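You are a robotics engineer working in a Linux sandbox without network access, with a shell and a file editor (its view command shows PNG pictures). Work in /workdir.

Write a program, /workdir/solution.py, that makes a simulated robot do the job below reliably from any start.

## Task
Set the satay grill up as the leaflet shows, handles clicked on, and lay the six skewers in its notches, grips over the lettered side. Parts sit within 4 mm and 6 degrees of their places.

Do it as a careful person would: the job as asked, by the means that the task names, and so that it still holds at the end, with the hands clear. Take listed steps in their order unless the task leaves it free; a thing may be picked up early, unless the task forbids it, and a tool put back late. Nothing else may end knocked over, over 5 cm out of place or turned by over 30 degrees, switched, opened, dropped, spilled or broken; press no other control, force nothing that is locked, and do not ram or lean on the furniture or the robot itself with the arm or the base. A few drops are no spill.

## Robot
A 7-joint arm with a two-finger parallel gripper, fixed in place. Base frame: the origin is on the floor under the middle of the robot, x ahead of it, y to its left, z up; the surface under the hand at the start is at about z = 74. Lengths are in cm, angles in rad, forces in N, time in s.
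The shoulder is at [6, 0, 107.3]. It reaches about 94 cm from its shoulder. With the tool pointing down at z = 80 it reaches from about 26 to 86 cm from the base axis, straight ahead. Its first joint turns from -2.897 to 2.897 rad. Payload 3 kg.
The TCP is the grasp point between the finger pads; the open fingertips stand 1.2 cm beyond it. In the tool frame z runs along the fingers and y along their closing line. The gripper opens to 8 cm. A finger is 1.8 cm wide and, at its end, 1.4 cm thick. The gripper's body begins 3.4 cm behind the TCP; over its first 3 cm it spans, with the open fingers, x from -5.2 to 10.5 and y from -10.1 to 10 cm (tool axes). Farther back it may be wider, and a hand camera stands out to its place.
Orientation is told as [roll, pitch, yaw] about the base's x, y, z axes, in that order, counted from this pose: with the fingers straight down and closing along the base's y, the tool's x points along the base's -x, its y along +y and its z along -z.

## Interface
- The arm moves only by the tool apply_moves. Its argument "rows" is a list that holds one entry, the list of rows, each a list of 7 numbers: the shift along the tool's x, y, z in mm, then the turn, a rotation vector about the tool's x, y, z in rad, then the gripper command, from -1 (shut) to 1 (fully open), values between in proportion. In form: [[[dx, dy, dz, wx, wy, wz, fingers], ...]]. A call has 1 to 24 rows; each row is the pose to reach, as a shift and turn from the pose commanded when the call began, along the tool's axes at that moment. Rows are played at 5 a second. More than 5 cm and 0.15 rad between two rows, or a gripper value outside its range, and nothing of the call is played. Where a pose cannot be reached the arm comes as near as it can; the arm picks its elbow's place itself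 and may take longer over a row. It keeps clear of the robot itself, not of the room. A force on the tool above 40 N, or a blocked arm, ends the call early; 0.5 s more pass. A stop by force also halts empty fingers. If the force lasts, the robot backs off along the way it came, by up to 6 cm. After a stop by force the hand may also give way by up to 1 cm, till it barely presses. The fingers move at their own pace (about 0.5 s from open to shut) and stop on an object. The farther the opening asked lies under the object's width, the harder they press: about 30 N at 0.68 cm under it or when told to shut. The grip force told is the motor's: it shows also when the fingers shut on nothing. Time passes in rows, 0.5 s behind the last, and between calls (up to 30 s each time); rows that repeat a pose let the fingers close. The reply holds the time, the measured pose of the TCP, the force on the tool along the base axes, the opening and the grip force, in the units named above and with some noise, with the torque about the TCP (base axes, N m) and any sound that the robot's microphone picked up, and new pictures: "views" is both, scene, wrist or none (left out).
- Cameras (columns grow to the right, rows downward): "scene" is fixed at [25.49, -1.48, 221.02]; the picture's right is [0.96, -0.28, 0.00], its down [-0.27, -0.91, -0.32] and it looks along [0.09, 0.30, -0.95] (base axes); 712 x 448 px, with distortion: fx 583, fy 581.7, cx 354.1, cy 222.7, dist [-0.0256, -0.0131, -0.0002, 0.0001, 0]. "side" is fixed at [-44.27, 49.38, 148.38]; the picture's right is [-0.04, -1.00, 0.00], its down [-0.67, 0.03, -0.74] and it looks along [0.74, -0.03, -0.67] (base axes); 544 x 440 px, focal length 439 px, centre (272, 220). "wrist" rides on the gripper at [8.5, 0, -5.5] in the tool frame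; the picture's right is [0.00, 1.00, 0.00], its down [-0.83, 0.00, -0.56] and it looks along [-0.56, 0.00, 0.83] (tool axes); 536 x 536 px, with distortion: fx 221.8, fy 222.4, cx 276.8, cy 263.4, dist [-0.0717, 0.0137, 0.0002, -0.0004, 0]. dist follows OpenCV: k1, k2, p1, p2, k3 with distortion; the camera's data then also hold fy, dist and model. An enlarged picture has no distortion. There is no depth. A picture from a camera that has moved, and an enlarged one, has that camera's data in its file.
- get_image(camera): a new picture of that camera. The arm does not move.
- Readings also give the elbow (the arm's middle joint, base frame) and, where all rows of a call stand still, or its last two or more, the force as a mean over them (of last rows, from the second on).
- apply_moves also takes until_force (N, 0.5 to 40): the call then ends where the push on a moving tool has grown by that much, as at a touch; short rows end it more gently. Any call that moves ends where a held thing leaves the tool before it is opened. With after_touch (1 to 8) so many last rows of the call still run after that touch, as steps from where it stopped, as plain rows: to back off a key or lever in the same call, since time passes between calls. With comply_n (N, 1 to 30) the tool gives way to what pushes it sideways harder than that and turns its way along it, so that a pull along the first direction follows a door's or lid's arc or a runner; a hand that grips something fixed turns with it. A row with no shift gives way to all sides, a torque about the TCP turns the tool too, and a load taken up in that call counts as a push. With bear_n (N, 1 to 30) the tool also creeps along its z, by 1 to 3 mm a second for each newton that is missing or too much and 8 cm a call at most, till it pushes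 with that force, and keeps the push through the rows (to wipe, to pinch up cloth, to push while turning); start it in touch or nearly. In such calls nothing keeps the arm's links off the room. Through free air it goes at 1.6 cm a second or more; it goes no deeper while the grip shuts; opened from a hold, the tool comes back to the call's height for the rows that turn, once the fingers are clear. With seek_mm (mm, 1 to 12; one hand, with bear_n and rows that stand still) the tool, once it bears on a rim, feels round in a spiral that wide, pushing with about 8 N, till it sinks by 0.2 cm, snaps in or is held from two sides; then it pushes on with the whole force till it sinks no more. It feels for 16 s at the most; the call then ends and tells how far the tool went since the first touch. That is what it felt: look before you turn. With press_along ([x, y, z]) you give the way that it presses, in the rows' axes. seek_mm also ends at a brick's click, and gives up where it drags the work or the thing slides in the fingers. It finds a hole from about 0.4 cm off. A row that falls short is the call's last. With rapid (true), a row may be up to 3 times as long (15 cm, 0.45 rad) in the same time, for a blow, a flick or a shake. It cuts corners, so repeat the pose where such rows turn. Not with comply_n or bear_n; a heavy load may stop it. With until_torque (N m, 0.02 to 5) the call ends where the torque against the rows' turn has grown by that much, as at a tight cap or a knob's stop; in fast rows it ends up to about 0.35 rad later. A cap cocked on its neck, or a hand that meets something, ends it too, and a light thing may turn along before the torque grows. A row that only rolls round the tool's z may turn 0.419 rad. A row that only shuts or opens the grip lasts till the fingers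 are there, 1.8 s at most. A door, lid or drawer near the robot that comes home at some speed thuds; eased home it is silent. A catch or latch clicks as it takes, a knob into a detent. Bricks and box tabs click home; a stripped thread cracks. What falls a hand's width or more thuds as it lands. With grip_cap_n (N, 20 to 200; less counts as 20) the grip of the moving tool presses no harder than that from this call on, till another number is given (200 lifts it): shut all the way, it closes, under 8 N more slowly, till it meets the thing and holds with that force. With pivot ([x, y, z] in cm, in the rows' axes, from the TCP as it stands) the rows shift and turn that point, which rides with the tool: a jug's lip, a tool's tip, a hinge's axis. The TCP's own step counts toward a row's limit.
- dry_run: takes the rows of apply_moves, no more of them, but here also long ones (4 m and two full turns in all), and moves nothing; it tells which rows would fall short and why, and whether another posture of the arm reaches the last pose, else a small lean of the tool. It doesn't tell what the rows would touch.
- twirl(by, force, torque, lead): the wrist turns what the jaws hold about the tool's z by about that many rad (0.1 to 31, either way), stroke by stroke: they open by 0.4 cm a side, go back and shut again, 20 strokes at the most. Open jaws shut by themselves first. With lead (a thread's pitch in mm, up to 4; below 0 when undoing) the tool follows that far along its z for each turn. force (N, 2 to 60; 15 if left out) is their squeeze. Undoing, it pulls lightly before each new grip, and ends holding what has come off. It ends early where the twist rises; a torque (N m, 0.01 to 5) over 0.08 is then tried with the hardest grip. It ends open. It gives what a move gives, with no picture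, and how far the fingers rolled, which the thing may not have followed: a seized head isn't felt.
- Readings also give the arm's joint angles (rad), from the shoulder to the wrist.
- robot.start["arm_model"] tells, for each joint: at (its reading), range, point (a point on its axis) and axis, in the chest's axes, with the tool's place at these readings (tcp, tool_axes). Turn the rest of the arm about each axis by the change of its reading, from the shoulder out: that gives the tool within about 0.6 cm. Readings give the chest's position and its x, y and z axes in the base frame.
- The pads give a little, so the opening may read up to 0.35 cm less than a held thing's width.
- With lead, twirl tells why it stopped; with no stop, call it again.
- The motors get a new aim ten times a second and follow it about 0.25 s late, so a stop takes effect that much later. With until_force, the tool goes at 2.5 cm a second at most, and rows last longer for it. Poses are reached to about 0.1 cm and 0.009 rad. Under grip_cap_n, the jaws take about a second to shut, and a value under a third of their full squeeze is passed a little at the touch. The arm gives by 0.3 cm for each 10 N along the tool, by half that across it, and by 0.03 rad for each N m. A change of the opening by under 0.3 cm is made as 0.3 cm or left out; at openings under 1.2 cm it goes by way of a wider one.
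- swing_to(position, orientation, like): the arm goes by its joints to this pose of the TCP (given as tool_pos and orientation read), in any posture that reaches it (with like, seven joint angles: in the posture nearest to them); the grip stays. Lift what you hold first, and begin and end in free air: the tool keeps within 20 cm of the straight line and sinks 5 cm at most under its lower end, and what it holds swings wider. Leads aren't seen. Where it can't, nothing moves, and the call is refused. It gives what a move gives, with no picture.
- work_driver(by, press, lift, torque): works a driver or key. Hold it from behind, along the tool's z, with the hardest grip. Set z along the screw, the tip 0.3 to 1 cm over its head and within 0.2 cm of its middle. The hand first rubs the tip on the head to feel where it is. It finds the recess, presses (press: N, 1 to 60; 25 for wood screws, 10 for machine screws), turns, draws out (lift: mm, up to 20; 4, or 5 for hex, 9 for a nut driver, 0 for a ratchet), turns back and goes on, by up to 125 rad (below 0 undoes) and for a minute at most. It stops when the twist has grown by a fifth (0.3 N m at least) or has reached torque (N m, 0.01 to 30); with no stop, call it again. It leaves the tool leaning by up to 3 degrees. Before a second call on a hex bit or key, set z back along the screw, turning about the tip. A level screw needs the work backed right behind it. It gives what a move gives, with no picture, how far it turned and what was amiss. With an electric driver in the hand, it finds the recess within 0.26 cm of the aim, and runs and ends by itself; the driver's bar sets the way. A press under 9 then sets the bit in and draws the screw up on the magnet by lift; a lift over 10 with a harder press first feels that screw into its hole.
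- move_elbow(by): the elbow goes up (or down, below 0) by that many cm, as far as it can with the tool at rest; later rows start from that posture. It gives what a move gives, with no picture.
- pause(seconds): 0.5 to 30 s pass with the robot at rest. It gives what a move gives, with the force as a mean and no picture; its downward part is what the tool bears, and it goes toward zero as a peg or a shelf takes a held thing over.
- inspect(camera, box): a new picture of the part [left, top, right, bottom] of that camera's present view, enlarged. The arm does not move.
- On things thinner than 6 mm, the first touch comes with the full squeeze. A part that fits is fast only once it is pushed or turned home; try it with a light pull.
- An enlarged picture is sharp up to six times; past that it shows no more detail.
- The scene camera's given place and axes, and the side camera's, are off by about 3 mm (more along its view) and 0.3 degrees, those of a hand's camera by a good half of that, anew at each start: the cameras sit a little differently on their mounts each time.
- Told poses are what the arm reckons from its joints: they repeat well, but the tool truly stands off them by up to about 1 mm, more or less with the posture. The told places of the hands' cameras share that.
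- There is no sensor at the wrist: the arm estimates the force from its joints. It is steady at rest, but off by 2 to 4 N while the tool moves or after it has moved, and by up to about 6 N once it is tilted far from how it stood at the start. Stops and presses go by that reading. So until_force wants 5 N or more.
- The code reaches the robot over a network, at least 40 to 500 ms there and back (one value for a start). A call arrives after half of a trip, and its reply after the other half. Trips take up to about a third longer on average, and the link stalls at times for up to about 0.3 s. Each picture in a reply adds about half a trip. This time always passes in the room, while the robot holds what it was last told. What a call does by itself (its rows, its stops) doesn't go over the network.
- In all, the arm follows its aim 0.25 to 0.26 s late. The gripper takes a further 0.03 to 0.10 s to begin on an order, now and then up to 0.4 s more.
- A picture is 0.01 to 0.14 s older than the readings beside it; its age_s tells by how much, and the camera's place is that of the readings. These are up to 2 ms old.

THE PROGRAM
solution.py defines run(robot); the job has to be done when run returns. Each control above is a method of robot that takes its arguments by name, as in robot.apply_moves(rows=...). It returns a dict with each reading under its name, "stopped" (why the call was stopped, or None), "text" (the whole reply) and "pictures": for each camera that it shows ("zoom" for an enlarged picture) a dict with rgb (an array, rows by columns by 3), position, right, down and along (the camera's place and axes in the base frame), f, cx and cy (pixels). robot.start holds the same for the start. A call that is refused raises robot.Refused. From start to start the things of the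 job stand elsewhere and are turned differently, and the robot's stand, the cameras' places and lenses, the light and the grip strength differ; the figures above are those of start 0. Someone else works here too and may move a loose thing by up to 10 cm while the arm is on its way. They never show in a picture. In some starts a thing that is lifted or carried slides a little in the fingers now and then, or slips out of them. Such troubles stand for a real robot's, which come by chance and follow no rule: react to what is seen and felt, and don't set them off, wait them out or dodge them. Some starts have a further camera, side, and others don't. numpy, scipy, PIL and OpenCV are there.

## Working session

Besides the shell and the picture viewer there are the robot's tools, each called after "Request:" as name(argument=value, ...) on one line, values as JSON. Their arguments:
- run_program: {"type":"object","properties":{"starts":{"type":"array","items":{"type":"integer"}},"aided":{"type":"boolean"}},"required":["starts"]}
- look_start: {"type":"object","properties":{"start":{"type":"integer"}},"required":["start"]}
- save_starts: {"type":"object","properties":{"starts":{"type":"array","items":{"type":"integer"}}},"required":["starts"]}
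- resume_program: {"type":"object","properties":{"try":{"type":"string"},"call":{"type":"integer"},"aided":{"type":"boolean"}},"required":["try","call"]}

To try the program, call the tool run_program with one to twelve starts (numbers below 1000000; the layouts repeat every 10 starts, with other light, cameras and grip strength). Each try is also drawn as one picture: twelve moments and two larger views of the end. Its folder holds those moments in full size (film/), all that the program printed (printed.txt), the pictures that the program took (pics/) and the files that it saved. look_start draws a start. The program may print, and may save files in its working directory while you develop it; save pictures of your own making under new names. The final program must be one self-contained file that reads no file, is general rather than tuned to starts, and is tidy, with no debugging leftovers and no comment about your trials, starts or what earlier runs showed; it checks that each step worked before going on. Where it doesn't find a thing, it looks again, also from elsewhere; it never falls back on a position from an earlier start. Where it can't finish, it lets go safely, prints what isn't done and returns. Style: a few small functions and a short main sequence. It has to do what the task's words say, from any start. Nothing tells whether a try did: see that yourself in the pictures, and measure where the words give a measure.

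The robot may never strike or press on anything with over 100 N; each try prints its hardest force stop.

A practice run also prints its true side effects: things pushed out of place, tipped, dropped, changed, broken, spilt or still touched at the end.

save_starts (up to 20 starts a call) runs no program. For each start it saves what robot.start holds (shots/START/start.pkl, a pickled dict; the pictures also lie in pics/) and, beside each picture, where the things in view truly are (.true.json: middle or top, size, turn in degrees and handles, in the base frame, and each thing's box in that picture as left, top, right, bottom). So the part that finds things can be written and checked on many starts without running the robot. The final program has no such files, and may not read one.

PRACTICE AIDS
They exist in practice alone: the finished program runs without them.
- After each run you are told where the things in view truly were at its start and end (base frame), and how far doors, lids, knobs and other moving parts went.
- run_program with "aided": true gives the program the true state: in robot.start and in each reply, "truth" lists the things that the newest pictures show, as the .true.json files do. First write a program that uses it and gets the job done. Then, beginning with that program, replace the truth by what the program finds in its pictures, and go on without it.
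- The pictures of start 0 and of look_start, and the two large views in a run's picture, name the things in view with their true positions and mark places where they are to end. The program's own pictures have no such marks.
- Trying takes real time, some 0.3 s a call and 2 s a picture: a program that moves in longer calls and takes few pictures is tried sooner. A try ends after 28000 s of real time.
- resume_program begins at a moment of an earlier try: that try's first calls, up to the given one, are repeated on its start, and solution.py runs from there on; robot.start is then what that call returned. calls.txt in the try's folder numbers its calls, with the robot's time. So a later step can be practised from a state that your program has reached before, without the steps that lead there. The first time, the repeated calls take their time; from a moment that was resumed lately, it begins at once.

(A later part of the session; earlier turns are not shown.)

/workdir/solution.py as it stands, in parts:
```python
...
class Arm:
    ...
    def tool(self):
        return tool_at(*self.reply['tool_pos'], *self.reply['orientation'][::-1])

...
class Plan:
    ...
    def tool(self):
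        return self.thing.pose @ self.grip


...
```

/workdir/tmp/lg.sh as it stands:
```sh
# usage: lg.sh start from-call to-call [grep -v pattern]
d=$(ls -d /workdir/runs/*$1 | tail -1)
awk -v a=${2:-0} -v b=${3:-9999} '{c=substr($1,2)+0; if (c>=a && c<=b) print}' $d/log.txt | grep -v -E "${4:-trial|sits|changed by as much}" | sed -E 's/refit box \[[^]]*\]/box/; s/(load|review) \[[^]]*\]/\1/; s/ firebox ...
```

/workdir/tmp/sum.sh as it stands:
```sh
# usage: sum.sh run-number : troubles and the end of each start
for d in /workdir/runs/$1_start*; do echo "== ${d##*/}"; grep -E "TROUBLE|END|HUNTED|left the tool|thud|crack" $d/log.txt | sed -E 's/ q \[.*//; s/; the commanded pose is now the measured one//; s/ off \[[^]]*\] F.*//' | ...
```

Request:
run_program(starts=[340,341,342,343,344,345,346,347,348,349], aided=true)

```text
start 340: the program ran to its end; ended at 740 s after 450 calls; force stops 0; side effects: none; picture: runs/095_start340/film.png
truly, at the start (base frame, cm): grill firebox middle [39.8, 41.1, 79.1], turned -46.0 degrees; fire grate middle [20.2, 57.0, 76.2], turned 46.0 degrees; charcoal log middle [9.3, 65.1, 75.7], turned 103.0 degrees; charcoal log middle [36.2, 80.6, 75.7], turned 87.0 degrees; charcoal log middle [12.3, 75.1, 75.7], turned -147.0 degrees; charcoal log middle [23.5, 80.1, 75.7], turned 25.0 degrees; notched rail middle [27.5, 29.0, 76.3], turned -41.0 degrees; notched rail middle [30.3, 32.3, 76.3], turned -41.0 degrees; shrimp skewer middle [47.5, 7.2, 75.4], turned -123.0 degrees; vegetable skewer middle [72.4, 19.7, 75.6], turned -150.0 degrees; shrimp skewer middle [56.6, 9.7, 75.5], turned 45.0 degrees; shrimp skewer middle [60.2, 13.3, 75.5], turned 45.0 degrees; vegetable skewer middle [67.7,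 38.6, 74.8], turned -143.0 degrees; shrimp skewer middle [63.8, 16.9, 75.5], turned 45.0 degrees; grill handle middle [-5.2, 65.8, 75.2], turned -88.0 degrees; grill handle middle [3.4, 53.8, 75.2], turned 150.0 degrees
truly, at the end (base frame, cm): grill firebox middle [39.8, 41.1, 79.1], turned -46.0 degrees; fire grate middle [39.8, 41.2, 80.4], turned -46.0 degrees; charcoal log middle [33.2, 47.8, 80.5], turned 134.0 degrees; charcoal log middle [42.4, 38.4, 80.5], turned -45.0 degrees; charcoal log middle [46.3, 34.5, 80.5], turned 134.0 degrees; charcoal log middle [37.0, 43.9, 80.5], turned -45.0 degrees; notched rail middle [44.4, 45.5, 84.0], turned 134.0 degrees; notched rail middle [35.2, 36.8, 84.0], turned -46.0 degrees; shrimp skewer middle [47.5, 7.2, 75.4], turned -123.0 degrees; vegetable skewer middle [72.4, 19.7, 75.6], turned -150.0 degrees; shrimp skewer middle [56.6, 9.7, 75.5], turned 45.0 degrees; shrimp skewer middle [60.2, 13.3, 75.5], turned 45.0 degrees; vegetable skewer middle [67.7, 38.6, 74.8], turned -143.0 degrees; shrimp skewer middle [63.8, 16.9, 75.5], turned 45.0 degrees; grill handle middle [51.2, 29.5, 81.7], turned -46.0 degrees; grill handle middle [28.4, 52.8, 81.7], turned 135.0 degrees
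Trying again: the arm was stopped on its way (stopped in row 5: the held thing left the tool; the commanded pose is now the measured one)
Trying again: the arm was stopped on its way (None)
Trying again: no rail was found

start 341: the program ran to its end; ended at 516 s after 346 calls; force stops 0; side effects: none; picture: runs/095_start341/film.png
truly, at the start (base frame, cm): grill firebox middle [55.6, 33.3, 79.1], turned -47.0 degrees; fire grate middle [35.1, 54.7, 76.2], turned 60.0 degrees; charcoal log middle [18.4, 62.1, 75.7], turned -41.0 degrees; charcoal log middle [37.6, 77.8, 75.7], turned -71.0 degrees; charcoal log middle [22.8, 72.0, 75.7], turned 49.0 degrees; charcoal log middle [55.1, 50.7, 75.7], turned -134.0 degrees; notched rail middle [42.3, 22.3, 76.3], turned -46.0 degrees; notched rail middle [45.4, 25.4, 76.3], turned -46.0 degrees; shrimp skewer middle [64.1, -4.0, 75.1], turned -128.0 degrees; vegetable skewer middle [81.6, 13.4, 75.6], turned 45.0 degrees; shrimp skewer middle [70.7, 2.6, 75.5], turned 45.0 degrees; shrimp skewer middle [74.4, 6.2, 75.5], turned 45.0 degrees; vegetable skewer middle [86.1, 15.3, 75.6], turned -132.0 degrees; shrimp skewer middle [78.0, 9.8, 75.5], turned 45.0 degrees; grill handle middle [9.9, 56.2, 75.2], turned 31.0 degrees; grill handle middle [18.1, 44.9, 75.2], turned 59.0 degrees
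truly, at the end (base frame, cm): grill firebox middle [55.6, 33.3, 79.1], turned -47.0 degrees; fire grate middle [55.6, 33.3, 80.4], turned -48.0 degrees; charcoal log middle [49.2, 40.0, 80.5], turned 132.0 degrees; charcoal log middle [58.2, 30.4, 80.5], turned -48.0 degrees; charcoal log middle [62.0, 26.4, 80.5], turned -48.0 degrees; charcoal log middle [53.0, 36.2, 80.5], turned 133.0 degrees; notched rail middle [50.9, 29.2, 84.0], turned -47.0 degrees; notched rail middle [60.2, 37.7, 84.0], turned -47.0 degrees; shrimp skewer middle [64.1, -4.0, 75.1], turned -128.0 degrees; vegetable skewer middle [81.6, 13.4, 75.6], turned 45.0 degrees; shrimp skewer middle [70.7, 2.6, 75.5], turned 45.0 degrees; shrimp skewer middle [74.4, 6.2, 75.5], turned 45.0 degrees; vegetable skewer middle [86.1, 15.3, 75.6], turned -132.0 degrees; shrimp skewer middle [78.0, 9.8, 75.5], turned 45.0 degrees; grill handle middle [66.6, 21.3, 81.7], turned -48.0 degrees; grill handle middle [44.6, 45.3, 81.7], turned -48.0 degrees
Trying again: the arm was stopped on its way (None)

start 342: the program ran to its end; ended at 749 s after 429 calls; force stops 0; side effects: none; picture: runs/095_start342/film.png
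truly, at the start (base frame, cm): grill firebox middle [46.8, 34.4, 79.1], turned -51.0 degrees; fire grate middle [28.2, 53.8, 76.2], turned 49.0 degrees; charcoal log middle [5.3, 55.6, 75.7], turned -61.0 degrees; charcoal log middle [43.1, 79.4, 75.7], turned -140.0 degrees; charcoal log middle [37.4, 74.4, 75.7], turned -138.0 degrees; charcoal log middle [58.0, 48.3, 75.7], turned 3.0 degrees; notched rail middle [37.1, 17.5, 76.3], turned -50.0 degrees; notched rail middle [40.4, 20.3, 76.3], turned -50.0 degrees; shrimp skewer middle [58.3, -5.4, 75.1], turned -142.0 degrees; vegetable skewer middle [75.6, 11.9, 75.6], turned 40.0 degrees; shrimp skewer middle [63.8, 2.1, 75.5], turned 40.0 degrees; shrimp skewer middle [67.7, 5.4, 75.5], turned 40.0 degrees; vegetable skewer middle [72.2, 37.4, 74.8], turned -136.0 degrees; shrimp skewer middle [71.7, 8.7, 75.5], turned 40.0 degrees; grill handle middle [16.0, 39.3, 75.2], turned 79.0 degrees; grill handle middle [17.9, 60.5, 75.2], turned 118.0 degrees
truly, at the end (base frame, cm): grill firebox middle [46.8, 34.4, 79.1], turned -51.0 degrees; fire grate middle [46.8, 34.4, 80.4], turned -52.0 degrees; charcoal log middle [41.0, 41.8, 80.5], turned -52.0 degrees; charcoal log middle [49.9, 32.3, 80.5], turned 131.0 degrees; charcoal log middle [44.4, 37.5, 80.5], turned 128.0 degrees; charcoal log middle [52.7, 27.1, 80.5], turned -52.0 degrees; notched rail middle [42.0, 30.3, 84.0], turned -51.0 degrees; notched rail middle [51.7, 38.4, 84.0], turned 129.0 degrees; shrimp skewer middle [58.3, -5.4, 75.1], turned -142.0 degrees; vegetable skewer middle [75.6, 11.9, 75.6], turned 40.0 degrees; shrimp skewer middle [63.8, 2.1, 75.5], turned 40.0 degrees; shrimp skewer middle [67.7, 5.4, 75.5], turned 40.0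 degrees; vegetable skewer middle [72.2, 37.4, 74.8], turned -136.0 degrees; shrimp skewer middle [71.7, 8.7, 75.5], turned 40.0 degrees; grill handle middle [36.7, 47.1, 81.7], turned -51.0 degrees; grill handle middle [57.0, 21.6, 81.7], turned 129.0 degrees
Trying again: the arm was stopped on its way (None)

start 343: the program ran to its end; ended at 546 s after 341 calls; force stops 0; side effects: none; picture: runs/095_start343/film.png
truly, at the start (base frame, cm): grill firebox middle [52.0, 14.6, 79.1], turned -92.0 degrees; fire grate middle [53.0, 41.7, 76.2], turned 0.0 degrees; charcoal log middle [44.5, 60.5, 75.7], turned -143.0 degrees; charcoal log middle [71.4, 32.0, 75.7], turned 77.0 degrees; charcoal log middle [56.3, 57.9, 75.7], turned -175.0 degrees; charcoal log middle [66.7, 57.7, 75.7], turned 74.0 degrees; notched rail middle [35.3, 18.3, 76.3], turned -91.0 degrees; notched rail middle [39.7, 18.2, 76.3], turned -91.0 degrees; shrimp skewer middle [36.0, -12.8, 75.5], turned 2.0 degrees; vegetable skewer middle [69.2, 13.7, 74.8], turned -163.0 degrees; shrimp skewer middle [42.3, -18.3, 75.5], turned -3.0 degrees; shrimp skewer middle [47.4, -18.5, 75.5], turned -3.0 degrees; vegetable skewer middle [60.3, -21.4, 75.6], turned 2.0 degrees; shrimp skewer middle [52.5, -18.7, 75.5], turned -3.0 degrees; grill handle middle [34.4, 48.6, 75.2], turned -21.0 degrees; grill handle middle [33.1, 63.1, 75.2], turned 53.0 degrees
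truly, at the end (base frame, cm): grill firebox middle [52.0, 14.6, 79.1], turned -92.0 degrees; fire grate middle [52.0, 14.5, 80.4], turned -92.0 degrees; charcoal log middle [52.4, 24.0, 80.5], turned -93.0 degrees; charcoal log middle [51.8, 5.2, 80.5], turned -92.0 degrees; charcoal log middle [52.0, 18.6, 80.5], turned 88.0 degrees; charcoal log middle [52.0, 10.7, 80.5], turned -92.0 degrees; notched rail middle [45.7, 14.8, 84.0], turned -92.0 degrees; notched rail middle [58.3, 14.6, 84.0], turned -91.0 degrees; shrimp skewer middle [36.0, -12.8, 75.5], turned 2.0 degrees; vegetable skewer middle [69.2, 13.7, 74.8], turned -163.0 degrees; shrimp skewer middle [42.3, -18.3, 75.5], turned -3.0 degrees; shrimp skewer middle [47.4, -18.5, 75.5], turned -3.0 degrees; vegetable skewer middle [60.3, -21.4, 75.6], turned 2.0 degrees; shrimp skewer middle [52.5, -18.7, 75.5], turned -3.0 degrees; grill handle middle [52.5, 30.9, 81.7], turned -92.0 degrees; grill handle middle [51.6, -1.7, 81.7], turned -91.0 degrees
Trying again: the arm was stopped on its way (None)

start 344: the program ran to its end; ended at 888 s after 406 calls; force stops 0; side effects: none; picture: runs/095_start344/film.png
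truly, at the start (base frame, cm): grill firebox middle [58.7, 22.6, 79.1], turned -41.0 degrees; fire grate middle [37.7, 39.0, 76.2], turned 48.0 degrees; charcoal log middle [16.9, 55.0, 75.7], turned -80.0 degrees; charcoal log middle [42.0, 71.8, 75.7], turned -67.0 degrees; charcoal log middle [33.5, 63.1, 75.7], turned 123.0 degrees; charcoal log middle [29.2, 50.2, 75.7], turned -68.0 degrees; notched rail middle [42.2, 8.3, 76.3], turned -49.0 degrees; notched rail middle [45.5, 11.2, 76.3], turned -49.0 degrees; shrimp skewer middle [61.3, -14.3, 75.2], turned -135.0 degrees; vegetable skewer middle [82.6, -1.9, 75.6], turned 45.0 degrees; shrimp skewer middle [71.8, -12.7, 75.5], turned 45.0 degrees; shrimp skewer middle [75.4, -9.1, 75.5], turned 45.0 degrees; vegetable skewer middle [86.2, 1.7, 75.6], turned 45.0 degrees; shrimp skewer middle [79.0, -5.5, 75.5], turned 45.0 degrees; grill handle middle [13.9, 40.1, 75.2], turned -78.0 degrees; grill handle middle [25.9, 24.2, 75.2], turned -106.0 degrees
truly, at the end (base frame, cm): grill firebox middle [58.7, 22.5, 79.1], turned -41.0 degrees; fire grate middle [58.6, 22.5, 80.4], turned 140.0 degrees; charcoal log middle [65.7, 16.5, 80.5], turned -41.0 degrees; charcoal log middle [61.5, 20.0, 80.5], turned -41.0 degrees; charcoal log middle [55.7, 25.1, 80.5], turned 139.0 degrees; charcoal log middle [51.5, 28.6, 80.5], turned -41.0 degrees; notched rail middle [62.7, 27.4, 84.0], turned -41.0 degrees; notched rail middle [53.6, 14.8, 74.1], turned -41.0 degrees; shrimp skewer middle [61.3, -14.3, 75.2], turned -135.0 degrees; vegetable skewer middle [82.6, -1.9, 75.6], turned 45.0 degrees; shrimp skewer middle [71.8, -12.7, 75.5], turned 45.0 degrees; shrimp skewer middle [75.4, -9.1, 75.5],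 turned 45.0 degrees; vegetable skewer middle [86.2, 1.7, 75.6], turned 45.0 degrees; shrimp skewer middle [79.0, -5.5, 75.5], turned 45.0 degrees; grill handle middle [71.0, 11.9, 81.7], turned -41.0 degrees; grill handle middle [46.3, 33.2, 81.7], turned 139.0 degrees
Trying again: the arm was stopped on its way (None)
Trying again: no fallen rail can be reached
Trying again: no rail was found
Trying again: no rail can be reached
Trying again: no rail can be reached

start 345: the program ran to its end; ended at 632 s after 404 calls; force stops 0; side effects: none; picture: runs/095_start345/film.png
truly, at the start (base frame, cm): grill firebox middle [47.7, 41.4, 79.1], turned -40.0 degrees; fire grate middle [31.5, 60.9, 76.2], turned 46.0 degrees; charcoal log middle [5.0, 70.5, 75.7], turned -13.0 degrees; charcoal log middle [19.4, 74.0, 75.7], turned -112.0 degrees; charcoal log middle [51.3, 59.7, 75.7], turned -41.0 degrees; charcoal log middle [44.1, 78.2, 75.7], turned -141.0 degrees; notched rail middle [33.6, 29.8, 76.3], turned -44.0 degrees; notched rail middle [36.6, 33.0, 76.3], turned -44.0 degrees; shrimp skewer middle [60.2, 1.9, 75.5], turned 45.0 degrees; vegetable skewer middle [74.5, 16.4, 75.6], turned 45.0 degrees; shrimp skewer middle [63.8, 5.5, 75.5], turned 45.0 degrees; shrimp skewer middle [67.3, 9.2, 75.5], turned 45.0 degrees; vegetable skewer middle [82.7, 22.6, 75.4], turned -103.0 degrees; shrimp skewer middle [70.9, 12.8, 75.5], turned 45.0 degrees; grill handle middle [9.2, 56.0, 75.2], turned 76.0 degrees; grill handle middle [18.1, 43.9, 75.2], turned 54.0 degrees
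truly, at the end (base frame, cm): grill firebox middle [47.7, 41.4, 79.1], turned -40.0 degrees; fire grate middle [47.6, 41.5, 80.4], turned -40.0 degrees; charcoal log middle [40.5, 47.5, 80.5], turned 139.0 degrees; charcoal log middle [44.7, 43.9, 80.5], turned 140.0 degrees; charcoal log middle [54.9, 35.5, 80.5], turned -40.0 degrees; charcoal log middle [50.5, 38.9, 80.5], turned 140.0 degrees; notched rail middle [51.6, 46.4, 84.0], turned 140.0 degrees; notched rail middle [43.5, 36.7, 84.0], turned -40.0 degrees; shrimp skewer middle [60.2, 1.9, 75.5], turned 45.0 degrees; vegetable skewer middle [74.5, 16.4, 75.6], turned 45.0 degrees; shrimp skewer middle [63.8, 5.5, 75.5], turned 45.0 degrees; shrimp skewer middle [67.3, 9.2, 75.5], turned 45.0 degrees; vegetable skewer middle [82.7, 22.6, 75.4], turned -103.0 degrees; shrimp skewer middle [70.9, 12.8, 75.5], turned 45.0 degrees; grill handle middle [60.2, 31.0, 81.7], turned -40.0 degrees; grill handle middle [35.2, 51.9, 81.7], turned -40.0 degrees
Trying again: the arm was stopped on its way (None)

start 346: the program ran to its end; ended at 2308 s after 687 calls; force stops 1, the hardest at 40 N; side effects: none; picture: runs/095_start346/film.png
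truly, at the start (base frame, cm): grill firebox middle [41.5, 40.5, 79.1], turned -42.0 degrees; fire grate middle [22.1, 59.9, 76.2], turned 45.0 degrees; charcoal log middle [3.5, 70.9, 75.7], turned -31.0 degrees; charcoal log middle [16.2, 75.3, 75.7], turned -101.0 degrees; charcoal log middle [37.6, 74.4, 75.7], turned -124.0 degrees; charcoal log middle [25.2, 83.9, 75.7], turned 138.0 degrees; notched rail middle [26.3, 30.0, 76.3], turned -47.0 degrees; notched rail middle [29.5, 33.0, 76.3], turned -47.0 degrees; shrimp skewer middle [50.6, 1.2, 75.2], turned 38.0 degrees; vegetable skewer middle [67.2, 19.7, 75.6], turned 47.0 degrees; shrimp skewer middle [56.7, 8.5, 75.5], turned 47.0 degrees; shrimp skewer middle [60.2, 12.2, 75.5], turned 47.0 degrees; vegetable skewer middle [62.1, 40.7, 74.8], turned -116.0 degrees; shrimp skewer middle [63.7, 15.9, 75.5], turned 47.0 degrees; grill handle middle [2.3, 54.5, 75.2], turned 54.0 degrees; grill handle middle [10.6, 44.1, 75.2], turned 67.0 degrees
truly, at the end (base frame, cm): grill firebox middle [42.0, 41.1, 79.1], turned -41.0 degrees; fire grate middle [41.9, 40.9, 80.4], turned -41.0 degrees; charcoal log middle [34.8, 47.1, 80.5], turned -42.0 degrees; charcoal log middle [49.0, 34.9, 80.5], turned -41.0 degrees; charcoal log middle [38.9, 43.6, 80.5], turned 138.0 degrees; charcoal log middle [44.7, 38.5, 80.5], turned 139.0 degrees; notched rail middle [39.5, 34.4, 82.9], turned -42.0 degrees; notched rail middle [37.8, 36.3, 84.0], turned -41.0 degrees; shrimp skewer middle [50.6, 1.2, 75.2], turned 38.0 degrees; vegetable skewer middle [67.2, 19.7, 75.6], turned 47.0 degrees; shrimp skewer middle [56.7, 8.5, 75.5], turned 47.0 degrees; shrimp skewer middle [60.2, 12.2, 75.5], turned 47.0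 degrees; vegetable skewer middle [62.1, 40.7, 74.8], turned -116.0 degrees; shrimp skewer middle [63.7, 15.9, 75.5], turned 47.0 degrees; grill handle middle [54.2, 30.3, 81.7], turned -42.0 degrees; grill handle middle [29.8, 51.9, 81.7], turned -41.0 degrees
Trying again: the arm was stopped on its way (None)
Trying again: no rail was found
Trying again: no rail was found
Trying again: no fallen rail can be reached
Trying again: no rail was found
Trying again: the fallen rail was not caught
Trying again: the fallen rail is not where it was
Trying again: no rail can be reached
Trying again: no rail could be brought within grasp
Stopped no rail can be reached

start 347: the program ran to its end; ended at 923 s after 385 calls; force stops 0; side effects: none; picture: runs/095_start347/film.png
truly, at the start (base frame, cm): grill firebox middle [41.3, 49.9, 79.1], turned -36.0 degrees; fire grate middle [19.9, 65.1, 76.2], turned 44.0 degrees; charcoal log middle [-0.3, 80.8, 75.7], turned 137.0 degrees; charcoal log middle [16.7, 78.6, 75.7], turned 50.0 degrees; charcoal log middle [45.9, 65.3, 75.7], turned -144.0 degrees; charcoal log middle [30.0, 83.1, 75.7], turned 132.0 degrees; notched rail middle [28.7, 35.7, 76.3], turned -45.0 degrees; notched rail middle [31.8, 38.8, 76.3], turned -45.0 degrees; shrimp skewer middle [46.1, 13.1, 74.7], turned 46.0 degrees; vegetable skewer middle [68.1, 29.3, 75.6], turned 51.0 degrees; shrimp skewer middle [58.3, 13.1, 75.5], turned -129.0 degrees; shrimp skewer middle [61.7, 21.4, 75.5], turned 51.0 degrees; vegetable skewer middle [74.7, 31.7, 75.6], turned -138.0 degrees; shrimp skewer middle [64.9, 25.4, 75.5], turned 51.0 degrees; grill handle middle [2.3, 64.5, 75.2], turned 83.0 degrees; grill handle middle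 [10.4, 48.2, 75.2], turned -137.0 degrees
truly, at the end (base frame, cm): grill firebox middle [41.1, 49.0, 79.1], turned -40.0 degrees; fire grate middle [41.0, 49.1, 80.4], turned -40.0 degrees; charcoal log middle [48.2, 43.0, 80.5], turned 140.0 degrees; charcoal log middle [33.9, 55.0, 80.5], turned 141.0 degrees; charcoal log middle [38.1, 51.5, 80.5], turned 141.0 degrees; charcoal log middle [44.0, 46.5, 80.5], turned 140.0 degrees; notched rail middle [37.1, 44.1, 84.0], turned -40.0 degrees; notched rail middle [33.8, 42.7, 74.1], turned -41.0 degrees; shrimp skewer middle [46.1, 13.1, 74.7], turned 46.0 degrees; vegetable skewer middle [68.1, 29.3, 75.6], turned 51.0 degrees; shrimp skewer middle [58.3, 13.1, 75.5], turned -129.0 degrees; shrimp skewer middle [61.7, 21.4, 75.5], turned 51.0 degrees; vegetable skewer middle [74.7, 31.7, 75.6], turned -138.0 degrees; shrimp skewer middle [64.9, 25.4, 75.5], turned 51.0 degrees; grill handle middle [53.7, 38.7, 81.7], turned -40.0 degrees; grill handle middle [28.5, 59.4, 81.7], turned 141.0 degrees
Trying again: the arm was stopped on its way (None)
Trying again: no rail was found
Trying again: the fallen rail was not caught
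Trying again: the fallen rail is not where it was
Trying again: no fallen rail can be reached
Trying again: no fallen rail can be reached
Trying again: no fallen rail can be reached
Trying again: no fallen rail can be reached
Trying again: no fallen rail can be reached
Stopped no fallen rail can be reached

start 348: the program ran to its end; ended at 771 s after 389 calls; force stops 1, the hardest at 40 N; side effects: none; picture: runs/095_start348/film.png
truly, at the start (base frame, cm): grill firebox middle [60.0, 15.6, 79.1], turned -94.0 degrees; fire grate middle [58.0, 41.7, 76.2], turned 0.0 degrees; charcoal log middle [49.2, 54.0, 75.7], turned 0.0 degrees; charcoal log middle [55.0, 53.1, 75.7], turned -2.0 degrees; charcoal log middle [62.1, 55.5, 75.7], turned -3.0 degrees; charcoal log middle [73.2, 54.7, 75.7], turned -147.0 degrees; notched rail middle [41.4, 18.0, 76.3], turned -98.0 degrees; notched rail middle [45.8, 17.5, 76.3], turned -98.0 degrees; shrimp skewer middle [40.8, -17.7, 75.5], turned -1.0 degrees; vegetable skewer middle [61.2, -17.9, 75.6], turned -1.0 degrees; shrimp skewer middle [45.9, -17.8, 75.5], turned -1.0 degrees; shrimp skewer middle [51.0, -17.8, 75.5], turned -1.0 degrees; vegetable skewer middle [83.1, -12.5, 74.8], turned 163.0 degrees; shrimp skewer middle [56.1, -17.9, 75.5], turned -1.0 degrees; grill handle middle [57.9, 66.7, 75.2], turned 100.0 degrees; grill handle middle [40.5, 49.2, 75.2], turned 0.0 degrees
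truly, at the end (base frame, cm): grill firebox middle [59.9, 15.6, 79.1], turned -94.0 degrees; fire grate middle [60.0, 15.5, 80.4], turned -95.0 degrees; charcoal log middle [60.7, 24.9, 80.5], turned -94.0 degrees; charcoal log middle [59.3, 6.3, 80.5], turned 87.0 degrees; charcoal log middle [60.2, 19.4, 80.5], turned -94.0 degrees; charcoal log middle [59.6, 11.7, 80.5], turned 86.0 degrees; notched rail middle [53.7, 16.0, 84.0], turned -94.0 degrees; notched rail middle [66.2, 15.0, 84.0], turned -94.0 degrees; shrimp skewer middle [40.8, -17.7, 75.5], turned -1.0 degrees; vegetable skewer middle [61.2, -17.9, 75.6], turned -1.0 degrees; shrimp skewer middle [45.9, -17.8, 75.5], turned -1.0 degrees; shrimp skewer middle [51.0, -17.8, 75.5], turned -1.0 degrees; vegetable skewer middle [83.1, -12.5, 74.8], turned 163.0 degrees; shrimp skewer middle [56.1, -17.9, 75.5], turned -1.0 degrees; grill handle middle [58.8, -0.7, 81.7], turned 87.0 degrees; grill handle middle [61.1, 31.8, 81.7], turned -94.0 degrees
Trying again: the handle was not caught
Trying again: the rail has slipped
Trying again: no rail can be reached
Trying again: no rail can be reached
Trying again: no rail can be reached
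Trying again: no rail can be reached

start 349: the program ran to its end; ended at 868 s after 393 calls; force stops 0; side effects: none; picture: runs/095_start349/film.png
truly, at the start (base frame, cm): grill firebox middle [39.6, 45.7, 79.1], turned 137.0 degrees; fire grate middle [15.9, 58.4, 76.2], turned 41.0 degrees; charcoal log middle [-11.6, 60.9, 75.7], turned 38.0 degrees; charcoal log middle [-1.9, 75.0, 75.7], turned 41.0 degrees; charcoal log middle [35.2, 78.9, 75.7], turned 78.0 degrees; charcoal log middle [17.1, 80.9, 75.7], turned -49.0 degrees; notched rail middle [23.8, 24.9, 76.3], turned -44.0 degrees; notched rail middle [26.9, 28.0, 76.3], turned -44.0 degrees; shrimp skewer middle [46.9, 5.8, 75.5], turned 45.0 degrees; vegetable skewer middle [61.2, 20.3, 75.6], turned 45.0 degrees; shrimp skewer middle [50.5, 9.4, 75.5], turned 45.0 degrees; shrimp skewer middle [54.0, 13.0, 75.5], turned 45.0 degrees; vegetable skewer middle [75.8, 29.5, 74.9], turned 101.0 degrees; shrimp skewer middle [57.6, 16.7, 75.5], turned 45.0 degrees; grill handle middle [6.2, 63.3, 75.2], turned 143.0 degrees; grill handle middle [21.5, 41.7, 75.2], turned -137.0 degrees
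truly, at the end (base frame, cm): grill firebox middle [39.6, 45.7, 79.1], turned 137.0 degrees; fire grate middle [39.6, 45.7, 80.4], turned 137.0 degrees; charcoal log middle [46.4, 39.3, 80.5], turned 136.0 degrees; charcoal log middle [32.7, 52.0, 80.5], turned -43.0 degrees; charcoal log middle [36.8, 48.4, 80.5], turned 137.0 degrees; charcoal log middle [42.4, 43.2, 80.5], turned 137.0 degrees; notched rail middle [43.8, 50.4, 84.0], turned -43.0 degrees; notched rail middle [35.1, 41.2, 84.0], turned -43.0 degrees; shrimp skewer middle [46.9, 5.8, 75.5], turned 45.0 degrees; vegetable skewer middle [61.2, 20.3, 75.6], turned 45.0 degrees; shrimp skewer middle [50.5, 9.4, 75.5], turned 45.0 degrees; shrimp skewer middle [54.0, 13.0, 75.5], turned 45.0 degrees; vegetable skewer middle [75.8, 29.5, 74.9], turned 101.0 degrees; shrimp skewer middle [57.6, 16.7, 75.5], turned 45.0 degrees; grill handle middle [51.4, 34.5, 81.7], turned -44.0 degrees; grill handle middle [27.7, 56.9, 81.7], turned -42.0 degrees
Trying again: the rail has slipped
Trying again: no rail can be reached
Trying again: no rail can be reached
Trying again: no rail can be reached
Trying again: no rail can be reached
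```

```bash
cd /workdir; cp old/final_v3.py solution.py; cat > tmp/t94.py <<'EOF'
import glob,re,os,numpy as np,collections
out=collections.defaultdict(list); picks=collections.Counter(); nruns=0; seen=set(); slipstarts=set(); starts=set()
for d in sorted(glob.glob('/workdir/runs/0[3-9]*_start*')):
    if not os.path.exists(d+'/log.txt'): continue
    s=d.split('start')[1]; last=None; plan=None
    txt=open(d+'/log.txt').read()
    full='skewer' in txt and 'pinch shrimp' in txt
    if full: starts.add(s)
    for l in txt.split('\n'):
        m=re.match(r'\[(\d+) (\d+)s\] PLAN ([a-z ]+) \[([^\]]*)\]',l)
        if m: plan=np.array(m[4].split(),float)
        m=re.match(r'\[(\d+) (\d+)s\] pinch ([a-z ]+) ',l)
        if m: last=(int(m[1]),int(m[2]),m[3])
        m=re.match(r'\[(\d+) (\d+)s\] reply stopped in row (\d+): the held thing left the tool.* at \[([^\]]*)\]',l)
        if m and last and plan is not None:
            p=np.array(m[4].split(),float); key=(s,last[2],int(m[1])-last[0],m[3])
            if full: slipstarts.add(s)
            if key in seen: continue
            seen.add(key); out[last[2].split()[-1]].append((int(m[1])-last[0],int(m[3]),round(p[2]-plan[2]),round(np.hypot(*(p[:2]-plan[:2])))))
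for k,v in out.items(): print(k,len(v),' '.join(f'{a}:{r}/z{z}/d{d}' for a,r,z,d in sorted(v)))
print(len(starts),len(slipstarts))
EOF
python3 tmp/t94.py
```

```text
rail 13 1:2/z5/d0 1:3/z7/d1 1:3/z8/d0 1:3/z9/d0 1:4/z7/d0 1:4/z10/d0 2:4/z9/d7 2:10/z16/d10 3:1/z7/d6 9:5/z4/d7 20:1/z2/d22 22:2/z0/d5 27:3/z9/d22
handle 12 1:3/z7/d0 1:3/z7/d0 1:3/z7/d0 1:3/z7/d0 1:3/z7/d0 1:3/z8/d0 2:1/z7/d0 2:1/z7/d0 2:1/z8/d0 2:15/z14/d13 3:2/z7/d0 3:4/z7/d5
log 21 1:3/z7/d0 1:3/z7/d0 1:3/z7/d3 1:3/z7/d3 1:3/z7/d3 1:3/z7/d3 1:3/z7/d3 1:3/z8/d0 1:3/z8/d3 1:3/z8/d3 2:3/z7/d10 2:4/z8/d9 2:5/z7/d11 2:5/z8/d14 2:5/z9/d10 2:6/z8/d15 2:10/z14/d18 2:10/z14/d22 2:11/z8/d26 2:11/z13/d26 2:11/z14/d21
skewer 15 1:3/z5/d10 1:3/z5/d11 1:3/z5/d11 1:3/z5/d11 1:3/z5/d11 1:3/z6/d11 1:4/z9/d11 1:5/z9/d11 2:4/z5/d1 2:5/z14/d3 2:6/z13/d3 2:6/z14/d6 2:7/z14/d12 2:11/z13/d14 2:13/z13/d18
grate 3 1:3/z9/d0 1:3/z9/d0 1:5/z11/d0
85 26
```

```bash
cd /workdir; for s in 344 349; do c=$(grep -m1 FORCED runs/095_start$s/log.txt | sed -E 's/^\[([0-9]+).*/\1/'); echo "== $s $c"; W=140 sh tmp/lg.sh 095_start$s $c 999 "trial|sits|changed by as much|refit box|finds|locate|resting|load" | head -38; done
```

```text
== 344 254
[254] FORCED DROP rail [53.87 15.08 93.14 -45.28 0.22 -179.95]
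[255] TROUBLE the arm was stopped on its way (None)
[263] RUMMAGED [55.71 18.38 80.66 139.5 -0.01 -2.79] s=0.65 n=839 err=[0.6 1.2 -1.5 0.5] rail
[263] RUMMAGED [54.94 18.47 83.97 139.46 -0.21 -10.58] s=0.65 n=476 fallen rail
[270] RUMMAGED [46.62 -5.07 75.13 -43.01 -4.76 -23.1] s=0.64 n=1287 err=[7.8 -19.6 2.8 -2.] tilt=90 rail
[270] RUMMAGED [53.69 17.27 85.67 -40.36 0.73 -34.77] s=0.80 n=247 fallen rail
[270] MAKE ROOM [1.44 -3.73]
[281] pinch rail stand -0.018 1.950 33.200
[284] TROUBLE no fallen rail can be reached
[291] RUMMAGED [62.1 24.61 84.2 -40.35 -0.22 10.08] s=0.57 n=930 err=[1.3 10. 2. 0.7] rail
[291] RUMMAGED [55.31 19. 85.91 139.51 0.1 -17.53] s=0.62 n=640 fallen rail
[298] RUMMAGED [56.14 -13.82 76.57 -44.38 -1.49 -21.11] s=0.58 n=1133 err=[20.7 -19.9 4.3 -3.4] tilt=90 rail
[298] RUMMAGED [51.39 17.01 84.35 -39.99 1.14 -4.28] s=0.61 n=580 fallen rail
[317] TROUBLE no rail was found
[323] RUMMAGED [53.76 17.12 82.61 139.78 -0.52 16.2] s=0.80 n=312 err=[0. -1.1 0.4 0.8] rail
[323] RUMMAGED [58.77 16.1 86.09 140.02 1.46 -18.69] s=0.53 n=553 fallen rail
[323] TROUBLE no rail can be reached
[330] RUMMAGED [53.15 17.5 74.87 139.35 -0.01 11.45] s=0.79 n=313 err=[-0.8 -1.2 -7.3 0.3] rail
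[330] RUMMAGED [53.54 14.92 74.08 139.32 0.04 3.74] s=0.75 n=582 fallen rail
[337] RUMMAGED [32.27 8.92 74.3 135.62 0.59 14.78] s=0.47 n=1249 err=[-12.2 -18.4 2. -3.4] tilt=90 rail
[337] RUMMAGED [50.39 -6.54 74.11 -44.9 0.38 7.1] s=0.63 n=401 fallen rail
[337] TROUBLE no rail can be reached
[344] RUMMAGED [53.64 17.12 82.62 139.39 -0.07 14.68] s=0.84 n=578 err=[-0.1 -1.2 0.4 0.4] rail
[344] RUMMAGED [53.55 14.91 74.08 139.34 0.16 2.61] s=0.72 n=610 fallen rail
[344] PLAN rail [53.64 17.12 82.62 139.39 -0.07 14.68] grip [0. 0. 4.8 0. 0. 0.] 0.000 [-4.72 -1.66]
[360] RUMMAGED [53.72 17.16 82.6 139.72 -0.5 13.37] s=0.83 n=602 err=[-0.1 -1.1 0.4 0.7] rail
[360] RUMMAGED [53.57 14.91 74.04 139.36 0.28 1.77] s=0.70 n=643 fallen rail
[360] PLAN rail [53.72 17.16 82.6 139.72 -0.5 13.37] grip [0. 0. 3.5 0. 0. 0.] 1.900 None
[367] pinch rail 0.039 0.400 32.800
[385] lowered 0.247
[387] reply at [62.18 27.99 88.06 -40.37 1.03 -179.77] off [-0.89 -0.13 0.45 -0. -0.02 -0.01] F [0.8, -1.0, -1.0]
[390] review s=0.85 n=376 err=[-1.6 2. 10. 0.2] tilt=90 rail off [0.37 0.86 0. -0.05 0. -0.06]
[390] review s=0.68 n=399 err=[-0.1 0. 0.1 0.4] rail off [0.12 0.05 0. 0.06 0.02 -0.05]
[392] review s=0.56 n=742 err=[-0.8 2.6 10. 0.3] tilt=90 rail off [-0.42 0.31 0.01 0.1 0.04 -0.01]
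[392] review s=0.74 n=792 err=[-0.1 0. 0.1 0.3] rail off [0.16 0.12 0. 0.05 0.04 -0.03]
[400] pinch rail stand 0.026 1.950 33.200
[403] END worst 44.27 rail0 [1.2 -2.8 -9.9] a0 t90; vege-7 [38.4 -2.6 -9.5] a86 t0; shri-11 [42.5 -7.6 -9.5] a86 t0; shri-2 [33.5 -7.6 -9.5]
== 349 294
[294] FORCED DROP rail [35.5 40.99 89.17 -43.47 -3.46 -179.98]
[306] TROUBLE the rail has slipped
[314] RUMMAGED [35.36 41.15 82.31 136.76 -0.08 -0.41] s=0.81 n=1012 err=[0. 0.1 0.1 -0.2] rail
[314] RUMMAGED [34.9 45.11 82.93 136.77 0.18 23.86] s=0.62 n=627 fallen rail
[314] TROUBLE no rail can be reached
[321] RUMMAGED [35.35 41.15 82.31 136.86 -0.01 -0.34] s=0.80 n=1022 err=[0. 0.1 0.1 -0.1] rail
[321] RUMMAGED [36.47 42.34 85.33 137.33 -0.99 9.36] s=0.62 n=774 fallen rail
[321] TROUBLE no rail can be reached
[328] RUMMAGED [35.35 41.16 82.3 136.84 0.02 -0.42] s=0.81 n=1025 err=[0. 0.1 0.1 -0.2] rail
[328] RUMMAGED [36.55 42.46 85.32 136.87 0.34 1.16] s=0.61 n=784 fallen rail
[328] TROUBLE no rail can be reached
[335] RUMMAGED [35.35 41.16 82.34 136.82 0. -0.34] s=0.80 n=1028 err=[0. 0.1 0.1 -0.2] rail
[335] RUMMAGED [36.49 42.37 85.42 137.29 -1.01 5.97] s=0.62 n=778 fallen rail
[343] RUMMAGED [36.2 42.29 82.36 -42.62 1.6 22.26] s=0.74 n=779 err=[-0.2 1.5 0.2 0.4] rail
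[343] RUMMAGED [34.47 8.78 75.87 135.07 -0.11 -51.26] s=0.70 n=572 fallen rail
[343] TROUBLE no rail can be reached
[350] RUMMAGED [35.36 41.17 82.27 136.84 0. -0.47] s=0.80 n=1032 err=[0. 0.1 0.1 -0.2] rail
[350] RUMMAGED [36.46 42.38 85.27 137.33 -1.05 9.28] s=0.62 n=775 fallen rail
[357] RUMMAGED [19.83 21.05 73.93 134.97 0.15 9.86] s=0.59 n=1326 err=[2.4 -25.2 -8.3 -2.] rail
[357] RUMMAGED [37.81 37.33 85.37 -43.07 0.13 -16.63] s=0.69 n=568 fallen rail
[357] PLAN rail [35.36 41.17 82.27 136.84 0. -0.47] grip [0. 0. 3.5 0. 0. 0.] 1.900 None
[365] pinch rail 0.003 0.290 31.800
[383] lowered 0.066
[388] review s=0.66 n=399 err=[0. 0. 0.1 -0.2] rail off [0.13 0.01 0. 0.11 0. -0.07]
[388] review s=0.92 n=378 err=[0. -0.2 0.1 -0.2] rail off [0.11 0.26 0. 0.07 0. -0.05]
[390] review s=0.71 n=792 err=[0. 0. 0.1 -0.1] rail off [0.17 0.05 -0.01 0.27 0. -0.05]
[390] END worst 43.77 vege-7 [-24. 3.8 -9.5] a-92 t0; shri-11 [-19.3 8.8 -9.5] a-92 t0; shri-2 [-28.3 8.8 -9.5] a-92 t0; vege7 [-37.5 3.8 -9
```

```bash
cd /workdir; for s in 347 346; do c=$(grep -m1 FORCED runs/095_start$s/log.txt | sed -E 's/^\[([0-9]+).*/\1/'); echo "== $s $c"; W=140 sh tmp/lg.sh 095_start$s $c 999 "trial|sits|changed by as much|refit box|finds|locate|resting|load" | head -27; done; grep -h "40 N\|stopped in row.*force" runs/095_start348/log.txt | grep -v "until\|grown" | cut -c1-200 | head -3
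```

```text
== 347 290
[290] FORCED DROP rail [37.71 43.31 93.02 -40.49 0.11 -179.97]
[291] TROUBLE the arm was stopped on its way (None)
[299] RUMMAGED [36.83 42.14 74.1 139.39 -0.38 -3.81] s=0.87 n=793 err=[0. 0.2 0.1 0.4] rail
[299] RUMMAGED [38.22 45.79 84.55 143.49 -0.6 -15.89] s=0.54 n=439 fallen rail
[299] PLAN rail [36.69 41.95 74.01 139.4 -0.01 -0.01] grip [0. 0.21 5.08 90. 45. 0.] 0.000 [-21.52 12.73]
[319] RUMMAGED [38.53 42.24 84.46 -19.02 2.11 8.] s=0.43 n=538 err=[2.3 -1.5 2.3 17.] rail
[319] RUMMAGED [37.84 41.24 86.75 141.69 4.36 2.37] s=0.56 n=269 fallen rail
[326] RUMMAGED [46.36 12.34 73.84 135.1 -0.52 -9.91] s=0.54 n=977 err=[29.4 -14.7 1.5 -3.9] tilt=90 rail
[326] RUMMAGED [40.26 41.09 85.36 -36.24 0.25 -10.72] s=0.77 n=379 fallen rail
[326] TROUBLE no rail was found
[328] STRAIGHTEN [-0.806, 0.894, 2.011, 2.311, -0.799, 1.395, 0.637]
[329] PLAN fallen rail [40.26 41.09 85.36 -36.24 0.25 -10.72] grip [0. 0. 1.15 0. 0. 0.] 5.200 None
[337] pinch fallen rail 0.033 0.340 32.900
[338] TROUBLE the fallen rail was not caught
[338] PLAN fallen rail [40.5 40.65 85.4 -36.39 0.19 -10.74] grip [0. 0. 1.15 0. 0. 0.] 5.200 None
[339] reply at [40.73 40.85 89.46 143.5 -0.17 -169.51] off [-0.11 -0.37 0.28 0.01 -0. -0.04] F [0.0, 0.4, 0.4]
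[341] TROUBLE the fallen rail is not where it was
[347] RUMMAGED [34.23 45.45 84.45 -39.47 0.1 11.33] s=0.66 n=898 err=[-1.5 2.4 12.2 1.5] tilt=90 rail
[347] RUMMAGED [33.81 42.62 74.06 139.33 0.11 6.04] s=0.85 n=572 fallen rail
[347] TROUBLE no fallen rail can be reached
[354] RUMMAGED [37.08 43.36 75.48 140.65 -0.65 -7.08] s=0.65 n=670 err=[0.5 -0.6 -6.7 0.7] rail
[354] RUMMAGED [33.81 42.59 74.22 139.43 -0.57 6.96] s=0.85 n=656 fallen rail
[354] TROUBLE no fallen rail can be reached
[361] RUMMAGED [36.94 43.33 75.75 140.98 -1.53 -6.89] s=0.63 n=712 err=[0.4 -0.7 -6.4 1.] rail
[361] RUMMAGED [33.75 42.6 74.27 139.32 -0.32 7.82] s=0.80 n=648 fallen rail
[361] TROUBLE no fallen rail can be reached
[368] RUMMAGED [36.99 43.34 75.69 140.9 -1.41 -6.73] s=0.64 n=736 err=[0.4 -0.6 -6.5 0.9] rail
== 346 252
[252] FORCED DROP rail [18.61 41. 85.49 -45.69 -0.19 -179.87]
[253] TROUBLE the arm was stopped on its way (None)
[260] RUMMAGED [24.81 33.41 78.17 -45.75 1.2 7.35] s=0.52 n=1220 err=[11.1 0.1 2.5 0.2] rail
[260] RUMMAGED [18.26 42.44 78.36 134.08 0.5 3.75] s=0.56 n=734 fallen rail
[267] RUMMAGED [13.58 42.5 74.83 131.09 -3.11 21.67] s=0.53 n=1074 err=[-0.1 -2. 0.3 -2.9] rail
[267] RUMMAGED [18.29 42.41 78.54 134.56 -1.13 13.26] s=0.57 n=796 fallen rail
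[285] PLAN rail [15.14 43.79 74.55 133.25 -0.02 -0.07] grip [0. 0. 3.5 0. 0. 0.] 1.900 None
[296] pinch rail -0.040 0.590 30.300
[314] lowered 0.554
[319] review s=0.92 n=391 err=[0. 0. 0. -0.2] tilt=2 rail off [0.08 -0.16 0. 0.17 -0.01 0.02]
[319] TROUBLE no rail was found
[325] RUMMAGED [34.77 36.68 75.05 137.57 0.03 -19.02] s=0.64 n=937 err=[-2.3 -1.1 -7.2 -0.4] tilt=2 rail
[325] RUMMAGED [36.3 37.12 84.37 137.42 0.43 25.53] s=0.63 n=624 fallen rail
[332] RUMMAGED [10.46 37.56 75.68 135.14 -7.9 5.76] s=0.40 n=1286 err=[-20.9 -16.7 -6.5 -2.9] tilt=2 rail
[332] RUMMAGED [10.48 35.07 73.7 -44.89 0.04 -0.32] s=0.47 n=785 fallen rail
[349] TROUBLE no rail was found
[356] RUMMAGED [34.87 36.4 75.33 139.77 -4.03 -19.] s=0.70 n=926 err=[-2. -1.3 -6.9 1.8] tilt=2 rail
[356] RUMMAGED [38.84 35.53 83.7 137.79 0.07 23.85] s=0.74 n=335 fallen rail
[363] RUMMAGED [0.52 47.33 73.7 -44.91 0.16 7.25] s=0.50 n=1241 err=[-34.8 -16.1 -8.5 -2.9] tilt=2 rail
[363] RUMMAGED [7.95 37.59 73.75 -44.92 -0.3 0.84] s=0.49 n=792 fallen rail
[366] STRAIGHTEN [1.705, -0.428, -0.782, 2.356, -0.333, 1.126, 0.265]
[367] TROUBLE no fallen rail can be reached
[374] RUMMAGED [38.04 36.55 83.26 140.93 3.31 -5.48] s=0.50 n=1026 err=[0.2 1. 1.1 2.9] tilt=2 rail
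[374] RUMMAGED [39.41 35.76 84.42 138.49 1.49 -11.82] s=0.58 n=391 fallen rail
[381] RUMMAGED [11.95 41.35 74.43 133.91 -1.62 -14.19] s=0.28 n=1143 err=[-22.3 -12.9 -7.8 -4.1] tilt=2 rail
[381] RUMMAGED [7.93 37.6 73.74 -44.91 -0.18 -0.95] s=0.47 n=797 fallen rail
[398] TROUBLE no rail was found
[17 26s] reply stopped in row 12: the force on the tool changed by as much as was asked; the commanded pose now lies on the row's line, as far along as the tool got at [67.15 15.16 85.25 13.27 0.06 17
[33 81s] reply stopped in row 1: the force on the tool passed its limit at 40 N (the readings are from after the stop); the commanded pose is now the measured one at [40.65 49.17 76.63 -89.7 0. 179.89
[70 134s] reply stopped in row 13: the force on the tool changed by as much as was asked; the commanded pose now lies on the row's line, as far along as the tool got at [56.38 66.71 77.79 40.31 -14.67
```

```bash
cd /workdir; ls; ls old; cmp solution.py old/final_v3.py && echo same; wc -l src/*.py; cp -r src old/src_v12 2>/dev/null; ls tmp | head -100
```

```text
old
pics
runs
shots
solution.py
src
start0
tmp
final_v1.py
final_v2.py
final_v3.py
src_v1
src_v10
src_v11
src_v2
src_v3
src_v4
src_v5
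src_v6
src_v7
src_v8
src_v9
same
  177 src/a_geometry.py
  210 src/b_parts.py
  270 src/c_seeing.py
  125 src/d_arm.py
  439 src/e_bench.py
  155 src/f_plans.py
  413 src/g_job.py
 1789 total
a.png
b.png
build.sh
c.png
chain.py
dev.py
devtail.py
e1.py
e10.py
e11.py
e2.py
e3.py
e4.py
e5.py
e6.py
e7.py
e8.py
e80.py
e81.py
e82.py
e83.py
e84.py
e85.py
e86.py
e9.py
ed.py
elbow.py
endstats.py
exp1.py
exp2.py
exp3.py
exp4.py
exp5.py
exp6.py
f_keep.py
final.sh
inhand.py
last.py
last.sh
lg.sh
lib0.py
logs.py
m1.png
m2.png
mk.py
mkresume.py
mont.py
moved.py
o0.txt
o1
o1.txt
o2
o2.txt
p_4.png
p_above.png
p_leaf.png
pics.py
plan20.png
plan21.png
plan22.png
plan23.png
plan24.png
plan25.png
plan26.png
plan27.png
plan28.png
plan29.png
plan_view.py
raw.py
rev.py
rt.py
stats.py
sum.sh
t1.py
t10.py
t11.py
t12.py
t13.py
t14.py
t15.py
t16.py
t17.py
t18.py
t2.py
t20.py
t21.py
t22.py
t23.py
t24.py
t25.py
t26.py
t27.py
t28.py
t29.py
t3.py
t30.py
t31.py
t32.py
t33.py
t34.py
```

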